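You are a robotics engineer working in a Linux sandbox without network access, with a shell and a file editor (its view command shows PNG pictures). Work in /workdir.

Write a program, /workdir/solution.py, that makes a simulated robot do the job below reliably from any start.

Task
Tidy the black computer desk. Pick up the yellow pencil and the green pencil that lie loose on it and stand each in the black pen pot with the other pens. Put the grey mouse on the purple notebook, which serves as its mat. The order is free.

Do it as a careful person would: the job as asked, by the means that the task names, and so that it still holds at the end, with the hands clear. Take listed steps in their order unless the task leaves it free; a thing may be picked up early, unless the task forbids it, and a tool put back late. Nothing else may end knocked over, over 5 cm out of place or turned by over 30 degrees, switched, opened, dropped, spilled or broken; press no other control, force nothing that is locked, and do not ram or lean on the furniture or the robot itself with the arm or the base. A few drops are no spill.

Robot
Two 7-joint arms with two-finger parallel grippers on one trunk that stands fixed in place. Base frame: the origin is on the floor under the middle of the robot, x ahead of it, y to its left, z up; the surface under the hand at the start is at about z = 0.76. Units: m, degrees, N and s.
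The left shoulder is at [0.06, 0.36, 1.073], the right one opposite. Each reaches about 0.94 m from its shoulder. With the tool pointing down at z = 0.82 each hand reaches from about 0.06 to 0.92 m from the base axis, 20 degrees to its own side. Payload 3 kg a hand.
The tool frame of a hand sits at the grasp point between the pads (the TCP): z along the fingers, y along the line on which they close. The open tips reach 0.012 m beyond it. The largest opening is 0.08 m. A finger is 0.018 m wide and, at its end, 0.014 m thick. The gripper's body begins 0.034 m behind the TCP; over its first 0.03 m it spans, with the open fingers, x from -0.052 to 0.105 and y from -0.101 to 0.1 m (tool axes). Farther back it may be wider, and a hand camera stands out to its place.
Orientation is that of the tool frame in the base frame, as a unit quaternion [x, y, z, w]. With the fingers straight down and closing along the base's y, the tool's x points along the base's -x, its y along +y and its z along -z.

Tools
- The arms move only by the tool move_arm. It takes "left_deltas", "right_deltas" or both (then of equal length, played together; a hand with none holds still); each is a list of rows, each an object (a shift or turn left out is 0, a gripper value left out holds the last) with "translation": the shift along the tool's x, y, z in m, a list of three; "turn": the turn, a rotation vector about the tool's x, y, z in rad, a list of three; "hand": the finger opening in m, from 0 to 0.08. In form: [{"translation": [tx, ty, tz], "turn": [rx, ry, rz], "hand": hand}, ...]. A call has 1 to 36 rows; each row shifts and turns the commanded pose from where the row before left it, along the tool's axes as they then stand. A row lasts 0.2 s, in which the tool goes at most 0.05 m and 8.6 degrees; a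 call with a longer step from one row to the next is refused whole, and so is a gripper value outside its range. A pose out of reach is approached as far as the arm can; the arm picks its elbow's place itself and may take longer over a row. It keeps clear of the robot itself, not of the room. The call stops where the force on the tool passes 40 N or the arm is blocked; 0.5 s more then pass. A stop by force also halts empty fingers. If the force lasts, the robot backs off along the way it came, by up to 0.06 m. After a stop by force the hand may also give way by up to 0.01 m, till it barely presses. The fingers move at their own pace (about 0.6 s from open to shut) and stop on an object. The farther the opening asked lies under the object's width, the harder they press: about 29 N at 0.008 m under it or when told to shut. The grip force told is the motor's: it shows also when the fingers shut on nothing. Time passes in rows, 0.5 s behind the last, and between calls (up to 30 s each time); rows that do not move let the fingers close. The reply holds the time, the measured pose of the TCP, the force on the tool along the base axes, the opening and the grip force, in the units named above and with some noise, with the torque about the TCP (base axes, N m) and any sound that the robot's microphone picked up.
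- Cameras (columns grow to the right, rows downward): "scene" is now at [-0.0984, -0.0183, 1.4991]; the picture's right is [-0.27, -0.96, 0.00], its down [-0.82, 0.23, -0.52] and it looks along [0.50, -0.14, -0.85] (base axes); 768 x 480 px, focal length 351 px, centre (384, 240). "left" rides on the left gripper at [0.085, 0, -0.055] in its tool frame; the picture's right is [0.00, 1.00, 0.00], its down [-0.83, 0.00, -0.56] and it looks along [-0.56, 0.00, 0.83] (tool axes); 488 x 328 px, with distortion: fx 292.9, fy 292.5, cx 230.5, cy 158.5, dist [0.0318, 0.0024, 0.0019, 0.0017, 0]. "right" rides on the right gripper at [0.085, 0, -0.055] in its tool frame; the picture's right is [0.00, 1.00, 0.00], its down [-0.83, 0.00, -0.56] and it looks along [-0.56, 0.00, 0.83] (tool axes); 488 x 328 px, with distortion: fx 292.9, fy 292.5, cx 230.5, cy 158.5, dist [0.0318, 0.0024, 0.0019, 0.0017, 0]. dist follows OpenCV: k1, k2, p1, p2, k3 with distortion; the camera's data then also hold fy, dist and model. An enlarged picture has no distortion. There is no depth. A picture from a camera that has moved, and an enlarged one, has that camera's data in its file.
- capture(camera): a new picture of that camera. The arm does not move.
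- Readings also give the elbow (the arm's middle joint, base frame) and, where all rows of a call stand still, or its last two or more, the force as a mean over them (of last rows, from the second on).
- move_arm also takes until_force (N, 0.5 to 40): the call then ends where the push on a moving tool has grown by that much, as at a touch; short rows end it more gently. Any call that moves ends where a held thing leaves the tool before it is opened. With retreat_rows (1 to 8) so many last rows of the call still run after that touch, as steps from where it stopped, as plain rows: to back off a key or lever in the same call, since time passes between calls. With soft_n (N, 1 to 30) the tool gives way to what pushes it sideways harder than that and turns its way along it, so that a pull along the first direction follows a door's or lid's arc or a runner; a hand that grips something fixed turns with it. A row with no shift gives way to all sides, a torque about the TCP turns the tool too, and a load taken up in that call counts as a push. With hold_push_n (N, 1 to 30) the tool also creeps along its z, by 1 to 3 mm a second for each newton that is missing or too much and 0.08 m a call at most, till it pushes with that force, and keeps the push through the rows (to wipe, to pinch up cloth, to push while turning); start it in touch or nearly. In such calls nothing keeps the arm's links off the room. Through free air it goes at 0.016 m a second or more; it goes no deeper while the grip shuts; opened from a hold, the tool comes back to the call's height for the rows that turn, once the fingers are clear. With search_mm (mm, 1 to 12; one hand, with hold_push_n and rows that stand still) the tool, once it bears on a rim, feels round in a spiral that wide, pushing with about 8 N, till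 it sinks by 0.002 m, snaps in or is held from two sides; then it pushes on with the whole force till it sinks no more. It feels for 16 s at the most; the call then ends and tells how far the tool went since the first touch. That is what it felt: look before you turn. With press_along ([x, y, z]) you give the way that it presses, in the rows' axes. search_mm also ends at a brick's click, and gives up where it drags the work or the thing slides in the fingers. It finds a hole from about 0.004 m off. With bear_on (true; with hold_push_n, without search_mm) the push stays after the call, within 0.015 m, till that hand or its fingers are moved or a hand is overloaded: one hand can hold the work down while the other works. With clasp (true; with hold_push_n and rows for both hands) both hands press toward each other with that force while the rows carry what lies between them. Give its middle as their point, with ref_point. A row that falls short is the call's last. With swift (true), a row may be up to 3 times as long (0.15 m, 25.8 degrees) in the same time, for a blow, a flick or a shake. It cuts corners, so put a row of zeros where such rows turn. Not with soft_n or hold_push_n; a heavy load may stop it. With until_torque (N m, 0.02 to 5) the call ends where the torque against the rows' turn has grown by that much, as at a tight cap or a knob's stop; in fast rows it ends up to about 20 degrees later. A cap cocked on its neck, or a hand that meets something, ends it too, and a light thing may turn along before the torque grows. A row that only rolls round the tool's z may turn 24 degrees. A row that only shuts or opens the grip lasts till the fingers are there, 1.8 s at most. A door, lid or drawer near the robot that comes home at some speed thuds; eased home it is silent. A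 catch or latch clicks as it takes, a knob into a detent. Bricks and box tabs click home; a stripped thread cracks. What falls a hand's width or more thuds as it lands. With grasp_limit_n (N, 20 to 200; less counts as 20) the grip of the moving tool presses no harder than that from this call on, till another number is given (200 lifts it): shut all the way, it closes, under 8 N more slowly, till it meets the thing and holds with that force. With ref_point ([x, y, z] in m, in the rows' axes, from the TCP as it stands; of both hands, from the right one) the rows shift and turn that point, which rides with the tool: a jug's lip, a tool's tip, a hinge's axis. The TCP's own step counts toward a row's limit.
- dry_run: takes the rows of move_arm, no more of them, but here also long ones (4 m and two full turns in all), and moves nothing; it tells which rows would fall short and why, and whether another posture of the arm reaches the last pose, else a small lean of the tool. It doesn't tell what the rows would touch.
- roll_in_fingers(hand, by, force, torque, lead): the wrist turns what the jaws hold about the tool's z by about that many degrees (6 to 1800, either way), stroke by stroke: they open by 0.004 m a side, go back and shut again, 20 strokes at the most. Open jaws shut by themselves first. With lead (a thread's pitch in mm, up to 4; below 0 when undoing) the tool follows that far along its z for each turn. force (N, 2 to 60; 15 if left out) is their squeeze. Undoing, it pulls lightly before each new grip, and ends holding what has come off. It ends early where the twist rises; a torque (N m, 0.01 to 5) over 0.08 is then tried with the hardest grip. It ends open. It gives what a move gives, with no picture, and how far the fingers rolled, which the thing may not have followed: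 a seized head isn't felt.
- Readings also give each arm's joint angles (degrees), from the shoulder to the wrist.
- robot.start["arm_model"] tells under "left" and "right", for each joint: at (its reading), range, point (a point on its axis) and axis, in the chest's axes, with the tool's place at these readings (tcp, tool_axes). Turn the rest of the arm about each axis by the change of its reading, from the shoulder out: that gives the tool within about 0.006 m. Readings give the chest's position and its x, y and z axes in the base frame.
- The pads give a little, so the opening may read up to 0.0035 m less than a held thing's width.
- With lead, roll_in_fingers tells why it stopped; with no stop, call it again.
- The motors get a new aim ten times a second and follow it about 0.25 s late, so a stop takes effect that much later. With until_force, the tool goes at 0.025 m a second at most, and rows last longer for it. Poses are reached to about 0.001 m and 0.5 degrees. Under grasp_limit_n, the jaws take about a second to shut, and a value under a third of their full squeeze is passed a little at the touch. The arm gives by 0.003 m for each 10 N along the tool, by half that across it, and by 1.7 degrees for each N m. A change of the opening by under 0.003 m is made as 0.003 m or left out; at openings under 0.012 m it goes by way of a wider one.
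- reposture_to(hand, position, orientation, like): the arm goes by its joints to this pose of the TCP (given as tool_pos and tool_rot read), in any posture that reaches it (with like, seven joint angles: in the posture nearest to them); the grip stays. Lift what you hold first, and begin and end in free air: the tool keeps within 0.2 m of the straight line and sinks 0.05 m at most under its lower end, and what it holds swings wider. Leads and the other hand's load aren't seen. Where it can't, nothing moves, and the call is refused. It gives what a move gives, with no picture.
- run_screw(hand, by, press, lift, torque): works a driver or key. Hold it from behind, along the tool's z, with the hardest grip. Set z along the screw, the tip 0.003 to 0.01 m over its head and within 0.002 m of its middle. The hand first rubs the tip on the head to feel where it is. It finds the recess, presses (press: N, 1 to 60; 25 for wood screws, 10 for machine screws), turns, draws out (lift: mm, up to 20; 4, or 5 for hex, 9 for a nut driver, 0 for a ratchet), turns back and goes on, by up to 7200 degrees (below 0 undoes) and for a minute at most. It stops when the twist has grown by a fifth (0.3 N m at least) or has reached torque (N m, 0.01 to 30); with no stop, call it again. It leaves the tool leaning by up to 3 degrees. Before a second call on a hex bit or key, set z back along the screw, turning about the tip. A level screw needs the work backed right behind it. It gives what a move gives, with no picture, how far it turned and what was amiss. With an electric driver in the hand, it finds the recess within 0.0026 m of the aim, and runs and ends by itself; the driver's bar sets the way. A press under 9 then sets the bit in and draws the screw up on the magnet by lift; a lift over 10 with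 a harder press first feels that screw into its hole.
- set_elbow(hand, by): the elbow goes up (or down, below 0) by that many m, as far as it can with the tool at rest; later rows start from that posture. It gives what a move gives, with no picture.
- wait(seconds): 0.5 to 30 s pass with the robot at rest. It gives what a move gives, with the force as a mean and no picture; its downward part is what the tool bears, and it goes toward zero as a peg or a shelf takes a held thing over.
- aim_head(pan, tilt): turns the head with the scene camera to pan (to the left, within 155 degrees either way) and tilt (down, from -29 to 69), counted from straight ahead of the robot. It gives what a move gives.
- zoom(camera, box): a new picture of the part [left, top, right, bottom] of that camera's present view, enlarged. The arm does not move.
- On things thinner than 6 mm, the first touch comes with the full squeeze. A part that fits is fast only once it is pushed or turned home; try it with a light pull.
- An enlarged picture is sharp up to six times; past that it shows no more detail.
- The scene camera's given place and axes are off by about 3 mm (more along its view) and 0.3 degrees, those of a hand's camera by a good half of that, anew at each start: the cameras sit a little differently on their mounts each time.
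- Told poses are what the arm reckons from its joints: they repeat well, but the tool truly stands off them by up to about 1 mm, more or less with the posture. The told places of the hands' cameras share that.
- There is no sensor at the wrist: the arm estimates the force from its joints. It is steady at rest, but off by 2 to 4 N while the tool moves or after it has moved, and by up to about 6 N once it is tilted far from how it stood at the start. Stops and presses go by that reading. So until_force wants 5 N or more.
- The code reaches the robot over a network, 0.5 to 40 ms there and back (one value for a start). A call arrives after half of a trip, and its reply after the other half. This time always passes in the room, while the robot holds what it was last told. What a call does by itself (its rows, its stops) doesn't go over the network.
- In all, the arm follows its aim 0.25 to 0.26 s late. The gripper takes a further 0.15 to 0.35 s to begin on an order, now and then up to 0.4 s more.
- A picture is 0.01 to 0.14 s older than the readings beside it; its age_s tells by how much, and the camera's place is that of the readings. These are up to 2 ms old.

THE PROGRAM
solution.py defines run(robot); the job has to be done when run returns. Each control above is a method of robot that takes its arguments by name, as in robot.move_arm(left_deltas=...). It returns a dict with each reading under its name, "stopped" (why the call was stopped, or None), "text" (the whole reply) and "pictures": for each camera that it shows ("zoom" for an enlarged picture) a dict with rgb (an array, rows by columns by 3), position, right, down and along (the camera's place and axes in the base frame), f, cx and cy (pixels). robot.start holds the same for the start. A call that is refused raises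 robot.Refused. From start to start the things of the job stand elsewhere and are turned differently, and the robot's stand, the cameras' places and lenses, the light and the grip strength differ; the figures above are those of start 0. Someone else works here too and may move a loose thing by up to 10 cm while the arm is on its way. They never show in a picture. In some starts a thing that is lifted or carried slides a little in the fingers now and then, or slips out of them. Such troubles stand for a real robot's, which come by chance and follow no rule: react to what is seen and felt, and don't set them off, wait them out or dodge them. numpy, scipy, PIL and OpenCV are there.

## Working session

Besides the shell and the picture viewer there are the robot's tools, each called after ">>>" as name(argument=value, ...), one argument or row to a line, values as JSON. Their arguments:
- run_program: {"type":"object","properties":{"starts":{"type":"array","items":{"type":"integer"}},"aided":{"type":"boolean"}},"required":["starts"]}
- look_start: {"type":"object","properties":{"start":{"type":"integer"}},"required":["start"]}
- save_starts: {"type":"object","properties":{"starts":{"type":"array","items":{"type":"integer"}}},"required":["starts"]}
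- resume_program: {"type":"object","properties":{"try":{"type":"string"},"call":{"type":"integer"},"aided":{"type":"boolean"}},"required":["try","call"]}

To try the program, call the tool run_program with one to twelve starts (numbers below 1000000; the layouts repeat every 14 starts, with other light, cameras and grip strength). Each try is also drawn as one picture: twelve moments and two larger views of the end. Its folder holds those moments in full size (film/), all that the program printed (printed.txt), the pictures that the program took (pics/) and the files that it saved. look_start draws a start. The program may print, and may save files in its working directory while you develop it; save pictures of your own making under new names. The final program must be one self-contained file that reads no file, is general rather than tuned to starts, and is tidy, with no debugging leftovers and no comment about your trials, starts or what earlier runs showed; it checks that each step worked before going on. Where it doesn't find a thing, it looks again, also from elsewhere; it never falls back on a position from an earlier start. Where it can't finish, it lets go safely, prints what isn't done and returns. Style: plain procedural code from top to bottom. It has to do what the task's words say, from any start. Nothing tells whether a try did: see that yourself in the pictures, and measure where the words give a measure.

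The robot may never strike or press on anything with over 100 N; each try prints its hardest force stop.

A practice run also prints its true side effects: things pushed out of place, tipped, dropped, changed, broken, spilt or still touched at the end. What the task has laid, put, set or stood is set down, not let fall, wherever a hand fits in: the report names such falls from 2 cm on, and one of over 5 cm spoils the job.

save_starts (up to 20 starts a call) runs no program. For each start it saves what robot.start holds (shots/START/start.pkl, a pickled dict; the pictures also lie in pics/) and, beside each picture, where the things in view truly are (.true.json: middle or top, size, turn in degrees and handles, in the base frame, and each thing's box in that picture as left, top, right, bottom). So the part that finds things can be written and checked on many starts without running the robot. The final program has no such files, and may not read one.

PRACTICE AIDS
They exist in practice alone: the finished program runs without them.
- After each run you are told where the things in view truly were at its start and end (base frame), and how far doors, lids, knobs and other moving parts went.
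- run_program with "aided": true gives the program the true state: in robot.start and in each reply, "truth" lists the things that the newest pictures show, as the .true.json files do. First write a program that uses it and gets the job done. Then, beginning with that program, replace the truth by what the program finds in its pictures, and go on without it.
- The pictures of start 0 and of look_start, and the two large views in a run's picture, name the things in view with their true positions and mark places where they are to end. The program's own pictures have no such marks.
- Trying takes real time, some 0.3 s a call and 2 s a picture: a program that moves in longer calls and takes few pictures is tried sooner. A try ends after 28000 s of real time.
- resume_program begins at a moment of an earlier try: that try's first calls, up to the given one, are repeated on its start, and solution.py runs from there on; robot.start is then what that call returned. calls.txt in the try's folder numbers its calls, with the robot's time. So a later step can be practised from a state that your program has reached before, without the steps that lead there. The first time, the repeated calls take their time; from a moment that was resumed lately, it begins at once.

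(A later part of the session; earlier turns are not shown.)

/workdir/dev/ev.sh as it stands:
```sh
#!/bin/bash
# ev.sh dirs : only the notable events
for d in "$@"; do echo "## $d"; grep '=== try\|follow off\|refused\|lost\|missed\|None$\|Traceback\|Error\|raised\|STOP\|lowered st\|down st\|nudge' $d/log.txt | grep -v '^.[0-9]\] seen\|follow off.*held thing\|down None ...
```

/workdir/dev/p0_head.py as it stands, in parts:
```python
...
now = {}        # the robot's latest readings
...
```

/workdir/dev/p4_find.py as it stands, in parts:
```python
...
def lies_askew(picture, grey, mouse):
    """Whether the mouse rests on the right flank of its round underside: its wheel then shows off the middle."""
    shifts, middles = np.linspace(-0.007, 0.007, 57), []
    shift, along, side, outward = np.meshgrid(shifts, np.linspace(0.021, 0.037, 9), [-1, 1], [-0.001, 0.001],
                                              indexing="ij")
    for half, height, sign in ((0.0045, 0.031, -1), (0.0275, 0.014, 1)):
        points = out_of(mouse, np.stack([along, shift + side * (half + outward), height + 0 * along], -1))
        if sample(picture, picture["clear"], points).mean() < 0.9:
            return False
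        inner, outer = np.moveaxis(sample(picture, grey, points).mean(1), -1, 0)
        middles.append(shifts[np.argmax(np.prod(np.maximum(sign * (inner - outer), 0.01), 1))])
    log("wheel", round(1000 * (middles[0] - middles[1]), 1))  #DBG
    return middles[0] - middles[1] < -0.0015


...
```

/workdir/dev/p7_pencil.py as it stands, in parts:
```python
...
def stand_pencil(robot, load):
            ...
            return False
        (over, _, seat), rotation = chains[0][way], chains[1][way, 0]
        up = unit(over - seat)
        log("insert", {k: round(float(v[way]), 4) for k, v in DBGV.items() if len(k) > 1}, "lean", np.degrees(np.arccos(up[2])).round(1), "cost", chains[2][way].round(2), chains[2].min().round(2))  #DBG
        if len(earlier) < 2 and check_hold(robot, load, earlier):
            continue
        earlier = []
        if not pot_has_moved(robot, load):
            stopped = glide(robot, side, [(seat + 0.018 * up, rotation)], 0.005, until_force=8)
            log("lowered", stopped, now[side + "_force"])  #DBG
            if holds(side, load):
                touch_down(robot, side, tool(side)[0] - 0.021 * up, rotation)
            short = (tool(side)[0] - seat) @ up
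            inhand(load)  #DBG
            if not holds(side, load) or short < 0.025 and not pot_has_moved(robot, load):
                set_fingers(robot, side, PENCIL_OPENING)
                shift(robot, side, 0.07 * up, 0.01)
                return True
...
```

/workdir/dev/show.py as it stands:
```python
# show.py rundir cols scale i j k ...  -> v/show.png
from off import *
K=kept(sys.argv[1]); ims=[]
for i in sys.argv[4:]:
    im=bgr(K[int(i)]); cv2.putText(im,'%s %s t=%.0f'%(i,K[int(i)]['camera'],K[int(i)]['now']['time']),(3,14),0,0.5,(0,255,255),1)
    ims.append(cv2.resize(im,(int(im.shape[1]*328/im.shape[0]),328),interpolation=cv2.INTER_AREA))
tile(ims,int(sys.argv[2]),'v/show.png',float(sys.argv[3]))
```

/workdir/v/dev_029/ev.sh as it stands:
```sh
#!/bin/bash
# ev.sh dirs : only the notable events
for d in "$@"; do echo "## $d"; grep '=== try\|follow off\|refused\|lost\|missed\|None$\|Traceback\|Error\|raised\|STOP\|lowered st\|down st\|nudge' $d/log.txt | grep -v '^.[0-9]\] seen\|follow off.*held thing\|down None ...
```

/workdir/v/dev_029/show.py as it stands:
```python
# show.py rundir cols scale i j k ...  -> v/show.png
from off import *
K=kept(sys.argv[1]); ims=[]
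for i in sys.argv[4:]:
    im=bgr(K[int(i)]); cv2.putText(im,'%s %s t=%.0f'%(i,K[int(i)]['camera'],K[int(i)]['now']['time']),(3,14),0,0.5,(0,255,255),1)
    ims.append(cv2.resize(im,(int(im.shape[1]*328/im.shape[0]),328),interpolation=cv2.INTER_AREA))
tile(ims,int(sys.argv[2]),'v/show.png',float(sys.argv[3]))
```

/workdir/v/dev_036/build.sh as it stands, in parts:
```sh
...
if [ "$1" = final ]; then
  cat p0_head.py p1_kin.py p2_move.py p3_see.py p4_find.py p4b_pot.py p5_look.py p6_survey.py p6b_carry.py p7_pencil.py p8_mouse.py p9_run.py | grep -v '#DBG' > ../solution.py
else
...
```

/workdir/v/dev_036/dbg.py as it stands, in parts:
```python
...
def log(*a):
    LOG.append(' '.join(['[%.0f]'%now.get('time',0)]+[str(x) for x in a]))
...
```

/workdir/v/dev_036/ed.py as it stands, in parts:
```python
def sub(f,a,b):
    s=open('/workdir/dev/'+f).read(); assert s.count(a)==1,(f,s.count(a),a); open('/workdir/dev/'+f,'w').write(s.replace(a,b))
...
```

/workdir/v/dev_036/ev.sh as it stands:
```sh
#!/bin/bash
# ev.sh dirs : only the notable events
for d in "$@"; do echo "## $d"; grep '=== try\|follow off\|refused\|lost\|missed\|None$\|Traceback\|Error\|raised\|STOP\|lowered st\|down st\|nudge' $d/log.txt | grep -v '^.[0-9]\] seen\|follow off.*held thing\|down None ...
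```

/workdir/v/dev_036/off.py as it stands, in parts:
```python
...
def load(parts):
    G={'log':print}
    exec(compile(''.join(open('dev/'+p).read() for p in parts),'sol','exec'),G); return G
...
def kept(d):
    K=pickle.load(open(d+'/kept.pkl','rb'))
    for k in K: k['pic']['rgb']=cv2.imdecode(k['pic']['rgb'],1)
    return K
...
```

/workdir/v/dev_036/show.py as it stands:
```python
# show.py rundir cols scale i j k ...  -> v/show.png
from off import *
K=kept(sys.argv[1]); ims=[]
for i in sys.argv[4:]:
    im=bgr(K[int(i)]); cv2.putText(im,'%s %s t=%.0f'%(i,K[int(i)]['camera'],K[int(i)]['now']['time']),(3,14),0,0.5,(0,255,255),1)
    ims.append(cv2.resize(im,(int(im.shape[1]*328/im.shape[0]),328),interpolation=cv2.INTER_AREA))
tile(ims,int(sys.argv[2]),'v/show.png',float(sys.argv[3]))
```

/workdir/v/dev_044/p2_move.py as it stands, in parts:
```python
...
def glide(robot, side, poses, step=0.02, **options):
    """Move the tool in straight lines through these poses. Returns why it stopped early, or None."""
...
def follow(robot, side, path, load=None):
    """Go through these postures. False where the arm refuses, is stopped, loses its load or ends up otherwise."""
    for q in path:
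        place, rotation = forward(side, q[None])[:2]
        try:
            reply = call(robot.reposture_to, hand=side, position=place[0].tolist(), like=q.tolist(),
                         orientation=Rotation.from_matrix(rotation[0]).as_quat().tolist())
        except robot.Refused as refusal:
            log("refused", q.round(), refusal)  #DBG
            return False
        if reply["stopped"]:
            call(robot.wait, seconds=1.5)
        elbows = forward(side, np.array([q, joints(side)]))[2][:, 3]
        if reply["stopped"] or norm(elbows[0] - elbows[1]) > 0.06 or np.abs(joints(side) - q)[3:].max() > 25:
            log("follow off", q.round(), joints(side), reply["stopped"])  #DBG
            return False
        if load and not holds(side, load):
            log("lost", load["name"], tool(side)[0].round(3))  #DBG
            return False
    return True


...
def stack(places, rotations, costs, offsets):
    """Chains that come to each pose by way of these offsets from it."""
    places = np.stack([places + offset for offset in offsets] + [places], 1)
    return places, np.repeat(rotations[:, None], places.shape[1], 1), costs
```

```bash
cd /workdir/dev; python3 - <<'E'
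from ed import *
sub('p2_move.py','except robot.Refused as refusal:','except robot.Refused:')
sub('p2_move.py','log("refused", q.round(), refusal)','log("refused", q.round(), __import__("sys").exc_info()[1])')
sub('p7_pencil.py','stopped = glide(robot, side, [(seat + 0.018 * up','glide(robot, side, [(seat + 0.018 * up')
sub('p7_pencil.py','log("lowered", stopped,','log("lowered", now["stopped"],')
sub('p4_find.py','    shift, along, side, outward = np.meshgrid','    aside, along, side, outward = np.meshgrid')
sub('p4_find.py','np.stack([along, shift + side * (half + outward)','np.stack([along, aside + side * (half + outward)')
E
./build.sh final; python3 unused.py; ./build.sh; cd ..
```

```text
1967 ../solution.py
unused ['run']
find_notebook unused set() undefined {'guess'} shadows set()
2044 ../solution.py
```

>>> run_program(
  starts=[110],
  aided=true,
)

```text
start 110: the program ran to its end; ended at 379 s after 263 calls; force stops 0; side effects: none; picture: runs/045_start110/film.png
truly, at the start (base frame, m): pencil middle [0.373, -0.062, 0.764], turned -82.0 degrees; pen pot middle [0.663, -0.102, 0.809], turned 160.0 degrees; pencil middle [0.47, 0.237, 0.764], turned 180.0 degrees; computer mouse middle [0.43, -0.532, 0.779], turned 170.0 degrees; notebook middle [0.75, 0.162, 0.766], turned 95.0 degrees; pen middle [0.657, -0.074, 0.835], turned -80.0 degrees; pen middle [0.637, -0.092, 0.835], turned -18.0 degrees; keyboard middle [0.48, -0.023, 0.773], turned -90.0 degrees; pen middle [0.667, -0.13, 0.835], turned 96.0 degrees; marker pen middle [0.678, -0.11, 0.831], turned -94.0 degrees
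truly, at the end (base frame, m): pencil middle [0.651, -0.112, 0.835], turned 36.0 degrees; pen pot middle [0.663, -0.102, 0.809], turned 160.0 degrees; pencil middle [0.639, -0.097, 0.841], turned -36.0 degrees; computer mouse middle [0.755, 0.165, 0.792], turned -86.0 degrees; notebook middle [0.75, 0.162, 0.766], turned 95.0 degrees
All done.
```

```bash
cd /workdir
ls runs | tail -3; wc -l solution.py; W=60 dev/ev.sh runs/045_*; grep 'seen mouse' runs/045_start110/log.txt | tail -1
```

```text
043_start108
044_start108
045_start110
2044 solution.py
## runs/045_start110

[13] === try yellow
[139] === try green
[263] === try mouse
[367] seen mouse [0.757 0.163 0.773] 1.02 err [ 2 -2] yaw 0 tilt 0
```

>>> run_program(
  starts=[111,112,113,114,115,116,117,118,119,120,121,122],
  aided=true,
)

```text
start 111: the program ran to its end; ended at 12 s after 11 calls; force stops 0; side effects: none; picture: runs/046_start111/film.png
truly, at the start (base frame, m): pencil middle [0.157, 1.222, 0.764], turned 135.0 degrees; pencil middle [0.323, 0.846, 0.764], turned 130.0 degrees; notebook middle [-0.007, 0.834, 0.766], turned 118.0 degrees
truly, at the end (base frame, m): pencil middle [0.157, 1.222, 0.764], turned 135.0 degrees; pencil middle [0.323, 0.846, 0.764], turned 130.0 degrees; notebook middle [-0.007, 0.834, 0.766], turned 118.0 degrees
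Nothing is done: the desk was not found.

start 112: the program ran to its end; ended at 421 s after 268 calls; force stops 0; side effects: none; picture: runs/046_start112/film.png
truly, at the start (base frame, m): pencil middle [0.339, 0.008, 0.764], turned 87.0 degrees; pen pot middle [0.559, -0.318, 0.809], turned 8.0 degrees; pencil middle [0.575, 0.171, 0.764], turned -78.0 degrees; computer mouse middle [0.406, -0.498, 0.779], turned -103.0 degrees; notebook middle [0.747, 0.091, 0.766], turned -97.0 degrees; pen middle [0.542, -0.296, 0.835], turned -48.0 degrees; pen middle [0.549, -0.327, 0.824], turned -22.0 degrees; marker pen middle [0.545, -0.313, 0.832], turned -114.0 degrees; pen middle [0.558, -0.298, 0.83], turned -41.0 degrees; keyboard middle [0.43, -0.056, 0.773], turned -90.0 degrees
truly, at the end (base frame, m): pencil middle [0.563, -0.304, 0.834], turned -109.0 degrees; pen pot middle [0.559, -0.319, 0.809], turned 8.0 degrees; pencil middle [0.56, -0.338, 0.837], turned -122.0 degrees; computer mouse middle [0.746, 0.088, 0.792], turned 123.0 degrees; notebook middle [0.747, 0.091, 0.766], turned -97.0 degrees
All done.

start 113: the program ran to its end; ended at 380 s after 248 calls; force stops 0; side effects: none; picture: runs/046_start113/film.png
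truly, at the start (base frame, m): pencil middle [0.325, -0.084, 0.764], turned -90.0 degrees; pen pot middle [0.56, -0.094, 0.809], turned 180.0 degrees; pencil middle [0.365, 0.263, 0.764], turned 177.0 degrees; computer mouse middle [0.555, -0.41, 0.779], turned 115.0 degrees; notebook middle [0.699, 0.194, 0.766], turned -68.0 degrees; pen middle [0.545, -0.07, 0.835], turned -60.0 degrees; pen middle [0.532, -0.093, 0.835], turned 2.0 degrees; marker pen middle [0.577, -0.096, 0.831], turned -73.0 degrees; pen middle [0.573, -0.119, 0.835], turned 116.0 degrees; keyboard middle [0.43, -0.034, 0.773], turned -90.0 degrees
truly, at the end (base frame, m): pencil middle [0.546, -0.082, 0.836], turned -76.0 degrees; pen pot middle [0.56, -0.094, 0.809], turned 180.0 degrees; pencil middle [0.53, -0.095, 0.846], turned 40.0 degrees; computer mouse middle [0.682, 0.183, 0.792], turned 113.0 degrees; notebook middle [0.699, 0.194, 0.766], turned -68.0 degrees
All done.

start 114: the program ran to its end; ended at 981 s after 770 calls; force stops 0; side effects: none; picture: runs/046_start114/film.png
truly, at the start (base frame, m): pencil middle [0.275, -0.127, 0.764], turned -90.0 degrees; pen pot middle [0.529, -0.043, 0.809], turned -17.0 degrees; pencil middle [0.35, 0.273, 0.764], turned 67.0 degrees; computer mouse middle [0.367, -0.388, 0.779], turned -12.0 degrees; notebook middle [0.618, 0.228, 0.766], turned -130.0 degrees; pen middle [0.537, -0.071, 0.835], turned 103.0 degrees; pen middle [0.556, -0.052, 0.835], turned 165.0 degrees; marker pen middle [0.514, -0.036, 0.831], turned 90.0 degrees; pen middle [0.523, -0.015, 0.835], turned -81.0 degrees; keyboard middle [0.38, -0.077, 0.773], turned -90.0 degrees
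truly, at the end (base frame, m): pencil middle [0.505, -0.043, 0.839], turned -52.0 degrees; pen pot middle [0.529, -0.043, 0.809], turned -17.0 degrees; pencil middle [0.484, -0.039, 0.764], turned 101.0 degrees; computer mouse middle [0.62, 0.225, 0.792], turned 68.0 degrees; notebook middle [0.618, 0.228, 0.766], turned -130.0 degrees
Not done: the green pencil is not in the pot.

start 115: the program ran to its end; ended at 314 s after 192 calls; force stops 0; side effects: none; picture: runs/046_start115/film.png
truly, at the start (base frame, m): pencil middle [0.372, 0.056, 0.764], turned 83.0 degrees; pen pot middle [0.61, -0.074, 0.809], turned 76.0 degrees; pencil middle [0.544, 0.39, 0.764], turned 5.0 degrees; computer mouse middle [0.458, -0.315, 0.779], turned -163.0 degrees; notebook middle [0.783, 0.289, 0.766], turned -124.0 degrees; marker pen middle [0.627, -0.079, 0.83], turned -155.0 degrees; pen middle [0.61, -0.083, 0.823], turned 150.0 degrees; pen middle [0.601, -0.076, 0.823], turned 61.0 degrees; pen middle [0.608, -0.063, 0.823], turned -16.0 degrees; keyboard middle [0.48, 0.073, 0.773], turned -90.0 degrees
truly, at the end (base frame, m): pencil middle [0.579, -0.068, 0.848], turned -55.0 degrees; pen pot middle [0.61, -0.074, 0.809], turned 76.0 degrees; pencil middle [0.602, -0.049, 0.843], turned 147.0 degrees; computer mouse middle [0.781, 0.288, 0.792], turned -104.0 degrees; notebook middle [0.783, 0.289, 0.766], turned -124.0 degrees
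All done.

start 116: the program ran to its end; ended at 403 s after 283 calls; force stops 0; side effects: none; picture: runs/046_start116/film.png
truly, at the start (base frame, m): pencil middle [0.275, -0.073, 0.764], turned -99.0 degrees; pen pot middle [0.506, -0.109, 0.809], turned 101.0 degrees; pencil middle [0.432, 0.353, 0.764], turned 70.0 degrees; computer mouse middle [0.447, -0.31, 0.779], turned -116.0 degrees; notebook middle [0.59, 0.142, 0.766], turned -16.0 degrees; pen middle [0.484, -0.127, 0.835], turned 37.0 degrees; pen middle [0.527, -0.09, 0.835], turned -139.0 degrees; marker pen middle [0.507, -0.126, 0.831], turned -153.0 degrees; pen middle [0.502, -0.081, 0.835], turned -77.0 degrees; keyboard middle [0.38, -0.004, 0.773], turned -90.0 degrees
truly, at the end (base frame, m): pencil middle [0.488, -0.121, 0.839], turned -102.0 degrees; pen pot middle [0.506, -0.109, 0.809], turned 101.0 degrees; pencil middle [0.491, -0.101, 0.835], turned -6.0 degrees; computer mouse middle [0.581, 0.167, 0.792], turned 167.0 degrees; notebook middle [0.59, 0.142, 0.766], turned -16.0 degrees
All done.

start 117: the program ran to its end; ended at 403 s after 270 calls; force stops 0; side effects: none; picture: runs/046_start117/film.png
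truly, at the start (base frame, m): pencil middle [0.344, -0.479, 0.764], turned 55.0 degrees; pen pot middle [0.462, -0.684, 0.809], turned 135.0 degrees; pencil middle [0.68, -0.416, 0.764], turned -29.0 degrees; notebook middle [0.698, -0.689, 0.766], turned 34.0 degrees; pen middle [0.443, -0.663, 0.835], turned -43.0 degrees; pen middle [0.468, -0.656, 0.835], turned -105.0 degrees; pen middle [0.454, -0.711, 0.835], turned 71.0 degrees; marker pen middle [0.472, -0.697, 0.831], turned -118.0 degrees; keyboard middle [0.412, -0.549, 0.773], turned -135.0 degrees
truly, at the end (base frame, m): pencil middle [0.437, -0.673, 0.845], turned 121.0 degrees; pen pot middle [0.462, -0.684, 0.809], turned 135.0 degrees; pencil middle [0.45, -0.657, 0.848], turned 123.0 degrees; computer mouse middle [0.7, -0.686, 0.792], turned 175.0 degrees; notebook middle [0.698, -0.689, 0.766], turned 34.0 degrees
All done.

start 118: the program ran to its end; ended at 694 s after 446 calls; force stops 1, the hardest at 40 N; side effects: none; picture: runs/046_start118/film.png
truly, at the start (base frame, m): pencil middle [0.325, -0.132, 0.764], turned -90.0 degrees; pen pot middle [0.559, -0.228, 0.809], turned 76.0 degrees; pencil middle [0.509, 0.214, 0.764], turned -137.0 degrees; computer mouse middle [0.561, -0.432, 0.779], turned -150.0 degrees; notebook middle [0.756, 0.2, 0.766], turned -46.0 degrees; pen middle [0.532, -0.235, 0.835], turned 12.0 degrees; marker pen middle [0.553, -0.244, 0.831], turned -177.0 degrees; pen middle [0.567, -0.201, 0.835], turned -102.0 degrees; pen middle [0.586, -0.219, 0.835], turned -164.0 degrees; keyboard middle [0.43, -0.082, 0.773], turned -90.0 degrees
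truly, at the end (base frame, m): pencil middle [0.557, -0.202, 0.844], turned -98.0 degrees; pen pot middle [0.559, -0.228, 0.809], turned 76.0 degrees; pencil middle [0.548, -0.199, 0.847], turned -112.0 degrees; computer mouse middle [0.757, 0.195, 0.792], turned -26.0 degrees; notebook middle [0.757, 0.2, 0.766], turned -46.0 degrees
All done.

start 119: the program ran to its end; ended at 345 s after 231 calls; force stops 0; side effects: none; picture: runs/046_start119/film.png
truly, at the start (base frame, m): pencil middle [0.325, -0.178, 0.764], turned -90.0 degrees; pen pot middle [0.56, -0.188, 0.809], turned 180.0 degrees; pencil middle [0.329, 0.134, 0.764], turned -80.0 degrees; computer mouse middle [0.58, -0.488, 0.779], turned 180.0 degrees; notebook middle [0.65, 0.071, 0.766], turned -100.0 degrees; pen middle [0.532, -0.187, 0.835], turned 1.0 degrees; pen middle [0.573, -0.213, 0.835], turned 116.0 degrees; pen middle [0.544, -0.164, 0.835], turned -61.0 degrees; marker pen middle [0.576, -0.19, 0.831], turned -74.0 degrees; keyboard middle [0.43, -0.128, 0.773], turned -90.0 degrees
truly, at the end (base frame, m): pencil middle [0.544, -0.216, 0.85], turned 80.0 degrees; pen pot middle [0.56, -0.188, 0.809], turned 180.0 degrees; pencil middle [0.581, -0.181, 0.838], turned 150.0 degrees; computer mouse middle [0.632, 0.072, 0.792], turned 59.0 degrees; notebook middle [0.65, 0.071, 0.766], turned -100.0 degrees
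All done.

start 120: the program ran to its end; ended at 362 s after 239 calls; force stops 0; side effects: none; picture: runs/046_start120/film.png
truly, at the start (base frame, m): pencil middle [0.32, -0.101, 0.764], turned -96.0 degrees; pen pot middle [0.56, -0.186, 0.809], turned -180.0 degrees; pencil middle [0.525, 0.209, 0.764], turned 77.0 degrees; computer mouse middle [0.409, -0.475, 0.779], turned 35.0 degrees; notebook middle [0.691, 0.176, 0.766], turned -164.0 degrees; pen middle [0.532, -0.185, 0.835], turned 1.0 degrees; pen middle [0.545, -0.162, 0.835], turned -61.0 degrees; pen middle [0.573, -0.211, 0.835], turned 116.0 degrees; marker pen middle [0.576, -0.188, 0.831], turned -74.0 degrees; keyboard middle [0.43, -0.126, 0.773], turned -90.0 degrees
truly, at the end (base frame, m): pencil middle [0.551, -0.199, 0.835], turned 64.0 degrees; pen pot middle [0.56, -0.186, 0.809], turned -180.0 degrees; pencil middle [0.537, -0.168, 0.847], turned -45.0 degrees; computer mouse middle [0.687, 0.176, 0.792], turned -103.0 degrees; notebook middle [0.691, 0.176, 0.766], turned -164.0 degrees
All done.

start 121: the program ran to its end; ended at 317 s after 210 calls; force stops 0; side effects: none; picture: runs/046_start121/film.png
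truly, at the start (base frame, m): pencil middle [0.361, -0.263, 0.764], turned 90.0 degrees; pen pot middle [0.61, -0.152, 0.809], turned -180.0 degrees; pencil middle [0.641, 0.272, 0.764], turned 163.0 degrees; computer mouse middle [0.61, -0.445, 0.779], turned 133.0 degrees; notebook middle [0.698, 0.042, 0.766], turned 106.0 degrees; pen middle [0.623, -0.177, 0.835], turned 116.0 degrees; pen middle [0.582, -0.151, 0.835], turned 1.0 degrees; marker pen middle [0.626, -0.154, 0.831], turned -74.0 degrees; pen middle [0.595, -0.128, 0.835], turned -61.0 degrees; keyboard middle [0.48, -0.092, 0.773], turned -90.0 degrees
truly, at the end (base frame, m): pencil middle [0.586, -0.163, 0.843], turned -21.0 degrees; pen pot middle [0.61, -0.152, 0.809], turned 180.0 degrees; pencil middle [0.604, -0.124, 0.845], turned -48.0 degrees; computer mouse middle [0.692, 0.064, 0.792], turned -113.0 degrees; notebook middle [0.698, 0.042, 0.766], turned 106.0 degrees
All done.

start 122: the program ran to its end; ended at 432 s after 283 calls; force stops 0; side effects: none; picture: runs/046_start122/film.png
truly, at the start (base frame, m): pencil middle [0.375, -0.2, 0.764], turned -90.0 degrees; pen pot middle [0.609, -0.28, 0.809], turned -16.0 degrees; pencil middle [0.538, 0.197, 0.764], turned 23.0 degrees; computer mouse middle [0.634, -0.479, 0.779], turned 116.0 degrees; notebook middle [0.812, 0.098, 0.766], turned 90.0 degrees; pen middle [0.617, -0.308, 0.835], turned 104.0 degrees; pen middle [0.603, -0.253, 0.835], turned -80.0 degrees; pen middle [0.636, -0.289, 0.835], turned 166.0 degrees; marker pen middle [0.593, -0.274, 0.831], turned 91.0 degrees; keyboard middle [0.48, -0.15, 0.773], turned -90.0 degrees
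truly, at the end (base frame, m): pencil middle [0.597, -0.291, 0.835], turned 47.0 degrees; pen pot middle [0.609, -0.28, 0.809], turned -16.0 degrees; pencil middle [0.607, -0.311, 0.848], turned 116.0 degrees; computer mouse middle [0.81, 0.102, 0.792], turned -109.0 degrees; notebook middle [0.812, 0.098, 0.766], turned 90.0 degrees
All done.
```

```bash
cd /workdir; cat runs/046_start111/log.txt | cut -c1-200; cat runs/046_start111/calls.txt; W=70 dev/ev.sh runs/046_start114 runs/046_start118; for d in runs/046_*; do echo -n "$d "; grep 'seen mouse' $d/log.txt | tail -1; done
```

```text
[3] pic 0 scene 
[5] pic 1 scene 
[7] pic 2 scene 
[9] pic 3 scene 
[12] pic 4 scene 
1 1.5 s move_arm
2 3.4 s move_arm
3 3.4 s capture
4 4.8 s aim_head
5 4.8 s capture
6 6.7 s aim_head
7 6.7 s capture
8 9.1 s aim_head
9 9.1 s capture
10 11.8 s aim_head
11 11.8 s capture
## runs/046_start114

[15] === try yellow [49] seen yellow None [59] nudge 40 0.86
[166] === try green x2 [311] seen green None x3 [328] nudge None False x2 [342] raised [1 0] [344] nudge None False [355] raised [1 0] [357] nudge None False [368] raised [1 0] [370] nudge None False [380] raised [1 0] [382] nudge None False [392] raised [1 0] [394] nudge None False [405] raised [1 0] [407] nudge None False
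[408] === try mouse [476] STOP call l held thing left the tool; the commanded pose is now
[478] === try mouse
[579] === try green [593] nudge None False [600] raised [1 0] [602] nudge None False [612] raised [1 0] [614] nudge None False [625] raised [0 0] [626] nudge None False [637] raised [1 0] [639] nudge None False [650] raised [1 0] [652] nudge None False [662] raised [0 0] [663] nudge None False [674] raised [1 0] [675] nudge None False
[677] === try green [696] nudge None False [704] raised [1 0] [705] nudge None False [716] raised [1 0] [718] nudge None False [728] raised [1 0] [730] nudge None False [740] raised [1 0] [742] nudge None False [752] raised [1 0] [754] nudge None False [764] raised [1 0] [766] nudge None False [776] raised [1 0] [778] nudge None False
[779] === try green [799] nudge None False [806] raised [1 0] [808] nudge None False [818] raised [0 0] [820] nudge None False [830] raised [0 0] [831] nudge None False [842] raised [2 0] [843] nudge None False [853] raised [0 0] [855] nudge None False [866] raised [1 0] [867] nudge None False [878] raised [0 0] [879] nudge None False
[881] === try green [900] nudge None False x2 [912] raised [1 0] [914] nudge None False [920] seen green None [925] nudge None False [931] seen green None x2 [937] nudge None False [943] seen green None [949] nudge None False [954] seen green None [960] nudge None False [966] seen green None [971] nudge None False
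## runs/046_start118

[15] === try yellow
[139] === try green [202] STOP call l held thing left the tool; the commanded pose is now
[226] === try green [281] missed green 0.0
[284] === try mouse [347] STOP call r force on the tool passed its limit at 40 N (the read [349] follow off [ 2. 13. -14. 156. -39. 3. 71.] [ 0.2 14.2 -12
[349] === try mouse x2 [501] STOP call l held thing left the tool; the commanded pose is now
[503] === try green
[630] === try mouse
runs/046_start111 runs/046_start112 [415] seen mouse [0.746 0.09  0.773] 1.17 err [0 2] yaw 0 tilt 0
runs/046_start113 [368] seen mouse [0.681 0.183 0.773] 1.16 err [-1  0] yaw -2 tilt 0
runs/046_start114 [579] seen mouse [0.622 0.227 0.773] 1.16 err [2 2] yaw 1 tilt 0
runs/046_start115 [308] seen mouse [0.782 0.288 0.773] 1.13 err [1 0] yaw 2 tilt 0
runs/046_start116 [398] seen mouse [0.58  0.167 0.773] 1.17 err [-1  0] yaw -3 tilt 0
runs/046_start117 [397] seen mouse [ 0.698 -0.685  0.773] 1.18 err [-2  1] yaw -1 tilt 0
runs/046_start118 [688] seen mouse [0.757 0.196 0.773] 1.12 err [0 1] yaw -2 tilt 0
runs/046_start119 [334] seen mouse [0.631 0.074 0.773] 1.17 err [-1  2] yaw 0 tilt 0
runs/046_start120 [349] seen mouse [0.685 0.176 0.773] 1.12 err [-2  0] yaw 1 tilt 0
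runs/046_start121 [305] seen mouse [0.692 0.065 0.773] 1.13 err [0 1] yaw -2 tilt 0
runs/046_start122 [426] seen mouse [0.81  0.102 0.773] 1.13 err [0 0] yaw -0 tilt 0
```

View /workdir/runs/046_start111/film.png

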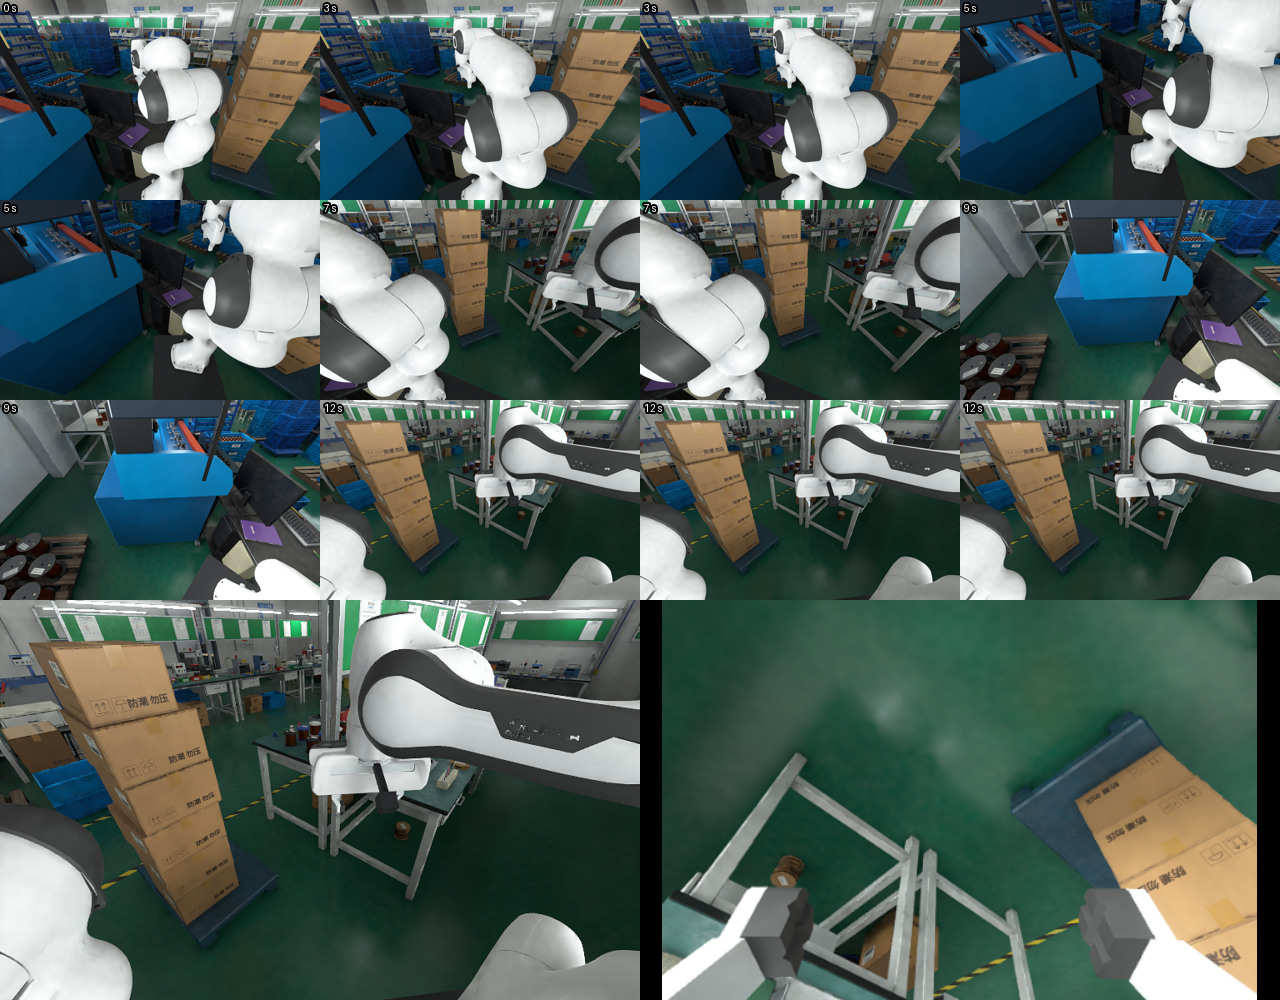

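```bash
cd /workdir; cat dev/off.py dev/sim.py | head -90; head -12 runs/023_*/log.txt | cut -c1-150; ls runs | grep -E 'start(13|27|41|55|69|83|97|111)$'; python3 - <<'E'
import pickle,numpy as np
for s in (13,27,41,55,69):
    st=pickle.load(open(f'/workdir/shots/{s}/start.pkl','rb')); v=st['pictures']['scene']
    p=np.array(v['position']);a=np.array(v['along'])
    print(s,p,a,p+a*(0.76-p[2])/a[2],st['left_tool_pos'],st['left_joint angles'],st['head pan, tilt'])
K=pickle.load(open('/workdir/runs/046_start111/kept.pkl','rb'))
print(K[0]['world'],K[0]['now']['left_tool_pos'],K[0]['now']['left_joint angles'],K[0]['now']['left_tool_rot'])
E
```

```text
import sys,pickle,json,time,numpy as np
def load(parts):
    G={'log':print}
    exec(compile(''.join(open('dev/'+p).read() for p in parts),'sol','exec'),G); return G
def truth(s):
    seen={}
    for k in [x for x in range(s%14,400,14)]:
      for c in ['scene','left','right']:
        try: T=json.load(open(f'shots/{k}/pics/000_{c}.true.json'))['things']
        except Exception: continue
        for t in T: seen[(t['name'],tuple(np.round(t['centre'],2)))]=t
    return list(seen.values())
import cv2,glob
def kept(d):
    K=pickle.load(open(d+'/kept.pkl','rb'))
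    for k in K: k['pic']['rgb']=cv2.imdecode(k['pic']['rgb'],1)
    return K
def bgr(k): return np.ascontiguousarray(k['pic']['rgb'][...,::-1])
from tile import tile
# offline worlds from kept data
from off import *
G=load(['p0_head.py','dbg.py','p1_kin.py','p2_move.py','p3_see.py','p4_find.py','p4b_pot.py','p5_look.py','p6_survey.py','p6b_carry.py','p7_pencil.py','p8_mouse.py']); G['log']=lambda *a:0; globals().update(G)
import os
D=sorted(glob.glob('runs/009_*')+glob.glob('runs/010_*'),key=lambda d:int(d.split('start')[1])%14)
def make(d):
    K=kept(d); s=int(d.split('start')[1]); learn_arms(pickle.load(open(f'shots/{s}/start.pkl','rb'))); world.clear()
    h=[k for k in K if k['tag']=='head'][0]; now.update(h['now']); world['desk']=find_desk(h['pic']); world['gaze']=world['desk']; T=truth(s)
    for t in T:
        c=np.array(t['centre']); y=np.radians(t['yaw']); at=np.r_[c[:2],DESK_Z]
        if t['name']=='pen pot': world['pot']={'at':at}
        n={'keyboard':'keyboard','notebook':'notebook','computer mouse':'mouse'}.get(t['name'])
        if n: world[n]={'at':at,'yaw':y+np.pi/2}
        if t['name']=='pencil': world[PENCILS[int(into(world['desk'],c)[1]>0.2)]]={'ends':c+np.outer([-0.087,0.088],heading(y))}
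    if 'mouse' not in world: world['mouse']={'at':np.array([0.173,-0.74,0.76]),'yaw':np.radians(92)}
    P=[]
    for k in K:
        if k['tag']=='pot': now.update(k['now']); P.append(prepare(k['pic']))
    for p in P: p['position']=p['position']+world['pot']['at']-find_pot(p,world['pot']['at'],0.02)
    S={}
    for col in('white','blue','red','black'): S[col],v=fit_stick(P,col,S)
    world['pot']['sticks']=S; now.update(h['now'])
    return s,pickle.loads(pickle.dumps((dict(arms),dict(now),dict(world))))
if not os.path.exists('v/worlds.pkl'): pickle.dump([make(d) for d in D],open('v/worlds.pkl','wb'))
WORLDS=pickle.load(open('v/worlds.pkl','rb'))
def enter(w):
    a,n,wo=pickle.loads(pickle.dumps(w)); arms.update(a); now.update(n); world.clear(); world.update(wo)
==> runs/023_start13/log.txt <==
[5] pic 0 scene 
[6] pic 1 scene 
[8] pic 2 scene 
[10] pic 3 scene 
[13] pic 4 scene 
[13] path left [(np.float64(2.4), 0, 2)]
[17] pic 5 left 
[17] desk [-0.143  1.041 -2.362] 0.58
[17] path left [(np.float64(2.8), 0, 4)]
[25] path right [(np.float64(1.5), 0, 1)]
[29] pic 6 scene 
[29] seen keyboard None

==> runs/023_start19/log.txt <==
[3] pic 0 scene 
[3] desk [ 0.46  -0.86  -0.754] 0.5
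[3] path left [(np.float64(3.3), 0, 1)]
[5] path right [(np.float64(0.2), 0, 1)]
[8] pic 1 scene 
[8] desk [ 0.453 -0.853 -0.836] 0.5
[8] seen keyboard None
[8] notebook fit 0.27 None
[8] seen notebook None
[8] seen mouse None
[8] pic 2 scene 
[8] ring [ 0.4703 -0.6829  0.76  ] 0.72 0.28

==> runs/023_start5/log.txt <==
[3] pic 0 scene 
[3] desk [ 0.434 -0.847 -0.773] 0.64
[3] path left [(np.float64(3.2), 0, 1)]
[6] path right [(np.float64(0.2), 0, 1)]
[8] pic 1 scene 
[8] desk [ 0.433 -0.845 -0.796] 0.5
[8] seen keyboard None
[8] notebook fit 0.28 None
[8] seen notebook None
[8] seen mouse None
[8] pic 2 scene 
[8] ring [ 0.4544 -0.6768  0.76  ] 0.79 0.33
002_start13
005_start13
022_start13
023_start13
046_start111
13 [-0.1512  0.0847  1.5257] [ 0.116   0.7682 -0.6297] [-0.0101468   1.01881266  0.76      ] [0.0684, 0.7799, 1.0873] [-85.0, -23.0, -3.5, 140.1, -1.6, 62.9, -87.5] [81.4, 39.0]
27 [-0.1334  0.081   1.528 ] [ 0.2797  0.7421 -0.6092] [0.21920932 1.01654301 0.76      ] [0.069, 0.7796, 1.1165] [-82.0, -24.4, -6.1, 136.8, -2.7, 67.5, -86.5] [69.4, 37.5]
41 [-0.126   0.0658  1.5087] [ 0.3147  0.5439 -0.7779] [0.17688712 0.58928365 0.76      ] [0.0686, 0.7798, 1.0863] [-86.0, -23.0, -2.6, 140.3, -1.1, 62.7, -87.9] [59.9, 51.1]
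55 [-0.1453  0.0832  1.5248] [ 0.1691  0.7512 -0.6381] [0.05737619 0.98355693 0.76      ] [0.068, 0.7797, 1.0725] [-85.7, -22.2, -3.0, 141.7, -1.3, 60.6, -87.8] [77.3, 39.7]
69 [-0.1206  0.0777  1.5344] [ 0.4068  0.7291 -0.5504] [0.45175814 1.10352674 0.76      ] [0.352, 0.4481, 1.1188] [-12.9, -47.1, -3.1, 152.5, -2.4, 74.7, -14.5] [60.8, 33.4]
{'gaze': {'at': array([0.39397816, 1.24010678, 0.76      ])}} [0.0673, 0.6903, 1.2632] [-79.0, -39.8, -6.3, 126.7, -4.0, 93.0, -84.0] [0.0, 1.0, 0.0, 0.0]
```

```bash
cd /workdir; awk '/=== try green/{n++} n>=1 && n<=2' runs/046_start114/log.txt | grep -v 'path \|ring' | cut -c1-190 | head -90
```

```text
[166] === try green pencil
[170] arms green pencil [(10.2, 'left'), (8.3, 'right')]
[183] pic 24 right 
[183] seen green pencil [0.35  0.272 0.764] 0 err [ 0 -1  0] yaw 1 tilt 0
[183] lies 0.0015 0.0474
[194] pic 25 right 
[194] seen green pencil [0.349 0.272 0.764] 0 err [-1 -1  0] yaw 1 tilt 0
[194] grasp 0 0 0.0 0.0 0.0
[201] touch 6 None [0.8 1.6 1. ] [-1.2, -2.1, 4.4]
[202] shut 0.0067 43.7
[230] insert {'line': 0.0052, 'close': 0.0022, 'gap': 0.014} lean 17.6 cost 7.86 2.0
[230] pic 26 right 
[230] pic 27 right 
[230] inhand green pencil true [69.9 -0.2 24.1] model [69.3  0.  21.6] w 0.0064 tilt 109 z [0.946, 1.111]
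[230] held [ 9.9 82.9  2.2]
[255] insert {'line': 0.007, 'close': 0.0092, 'gap': 0.0312} lean 18.8 cost 2.83 2.57
[255] pic 28 right 
[255] pic 29 right 
[255] inhand green pencil true [69.   0.3 23.7] model [ 8.2  2.7 79.3] w 0.0064 tilt 22 z [1.045, 1.102]
[255] held [82.9 65.4 -0.2]
[264] insert {'line': 0.007, 'close': 0.0096, 'gap': 0.0233} lean 18.8 cost 2.92 2.44
[264] pic 30 scene 
[264] pot check 0.54 0.54 [3. 3. 0.] clear 0.875
[272] lowered None [-1.4, -0.9, 0.8]
[276] touch 6 None [ 0.1 -0.7  0.4] [-0.7, -0.7, 0.3]
[276] inhand green pencil true [69.   0.5 25. ] model [ 9.   0.  79.3] w 0.0064 tilt 21 z [0.869, 0.918]
[276] pic 31 scene 
[276] pot check 0.46 0.46 [-75.   9.   0.] clear 0.74609375
[286] pic 32 right 
[289] pic 33 right 
[298] pic 34 right 
[300] pic 35 right 
[300] seen white [ 0.513 -0.039  0.831] 0.73 err [-1 -3  0] yaw 13 tilt 90
[300] seen blue [ 0.555 -0.052  0.834] 0.61 err [-1  0 -1] yaw 178 tilt 97
[300] seen red [ 0.536 -0.073  0.834] 0.86 err [-2 -2 -1] yaw 178 tilt 84
[300] seen black [ 0.525 -0.015  0.834] 0.51 err [ 2  0 -1] yaw -144 tilt 91
[300] seen yellow pencil [ 0.503 -0.045  0.839] 0.46 err [-2 -2  0] yaw -177 tilt 108
[300] seen green pencil [ 0.498 -0.031  0.85 ] 0.09 err [-7 12 11] yaw 153 tilt 108
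[300] seen pot [ 0.528 -0.045  0.76 ] 0 err [-1 -2] yaw 17 tilt 0
[300] mount right [ 0.5 -0.3  0.5]
[300] === try green pencil
[303] arms green pencil []
[311] pic 36 right 
[311] seen green pencil None
[313] pic 37 right 
[313] seen green pencil None
[316] pic 38 right 
[316] seen green pencil None
[326] pic 39 right 
[326] seen green pencil [ 0.481 -0.04   0.765] 0 err [-3 -1  1] yaw 1 tilt 126
[326] lies 0.0025 0.0047
[326] arms green pencil []
[328] nudge None False
[333] pic 40 right 
[333] seen green pencil [ 0.482 -0.04   0.764] 0 err [-2 -1  0] yaw 0 tilt 126
[333] lies 0.002 0.0038
[333] arms green pencil []
[335] nudge None False
[338] pic 41 right 
[338] seen green pencil [ 0.484 -0.047  0.764] 0 err [ 0 -8  0] yaw 0 tilt 126
[338] lies 0.017 0.0042
[342] pic 42 right 
[342] seen green pencil [ 0.483 -0.04   0.764] 0 err [-1 -1  0] yaw 0 tilt 126
[342] raised [1 0]
[342] arms green pencil []
[344] nudge None False
[350] pic 43 right 
[350] seen green pencil [ 0.484 -0.047  0.764] 0 err [ 0 -8  0] yaw 0 tilt 126
[350] lies 0.0165 0.0039
[355] pic 44 right 
[355] seen green pencil [ 0.483 -0.04   0.764] 0 err [-1 -1  0] yaw 0 tilt 126
[355] raised [1 0]
[355] arms green pencil []
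[357] nudge None False
[363] pic 45 right 
[363] seen green pencil [ 0.483 -0.048  0.764] 0 err [-1 -9  0] yaw 0 tilt 126
[363] lies 0.0175 0.0043
[368] pic 46 right 
[368] seen green pencil [ 0.483 -0.04   0.764] 0 err [-1 -1  0] yaw 0 tilt 126
[368] raised [1 0]
[368] arms green pencil []
[370] nudge None False
[376] pic 47 right 
[376] seen green pencil [ 0.484 -0.048  0.764] 0 err [ 0 -9  0] yaw 0 tilt 126
[376] lies 0.018 0.004
[380] pic 48 right 
[380] seen green pencil [ 0.483 -0.04   0.764] 0 err [-1 -1  0] yaw 0 tilt 126
[380] raised [1 0]
[380] arms green pencil []
[382] nudge None False
```

```bash
cd /workdir; python3 dev/show.py runs/046_start114 2 0.8 26 27 28 29; grep -h '\] held' runs/03[3-5]_*/log.txt runs/04[56]_*/log.txt runs/02[789]_*/log.txt runs/03[01]_*/log.txt | sed 's/.*held \[//; s/\]//' | awk '{d=$2-$1; if(d<0)d=-d; if(d>2.3) print}' | tr '\n' ';'; grep -h '\] held' runs/03[3-5]_*/log.txt runs/04[56]_*/log.txt runs/02[789]_*/log.txt runs/03[01]_*/log.txt | wc -l
```

```text
10.  13.5 -0. ; 9.9 13.2  0.3;10.  17.7 -0.2;10.1 13.3  0. ;10.1 16.7  0.2;10.  19.6  0.4;19.6 10.8  0.3;10.  15.8  0.3; 9.8 17.3 -0. ;10.1 13.   0.1;10.1 14.  -0. ;14.  18.4  0. ; 9.8 20.  -0. ;10.1 12.8 -0.1; 9.9 82.9  2.2;82.9 65.4 -0.2; 9.8 15.3  0. ; 9.8 17.9  0.3; 9.6 13.   0.3;10.  17.3  0.2;17.3 23.1  0.4; 9.8 14.4 -0. ;10.1 14.8 -0.5;14.8 11.  -0.2; 9.9 13.3 -0.4; 9.8 13.3 -0.1; 9.8 13.5 -0. ; 9.7 16.2  0.1;257
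```

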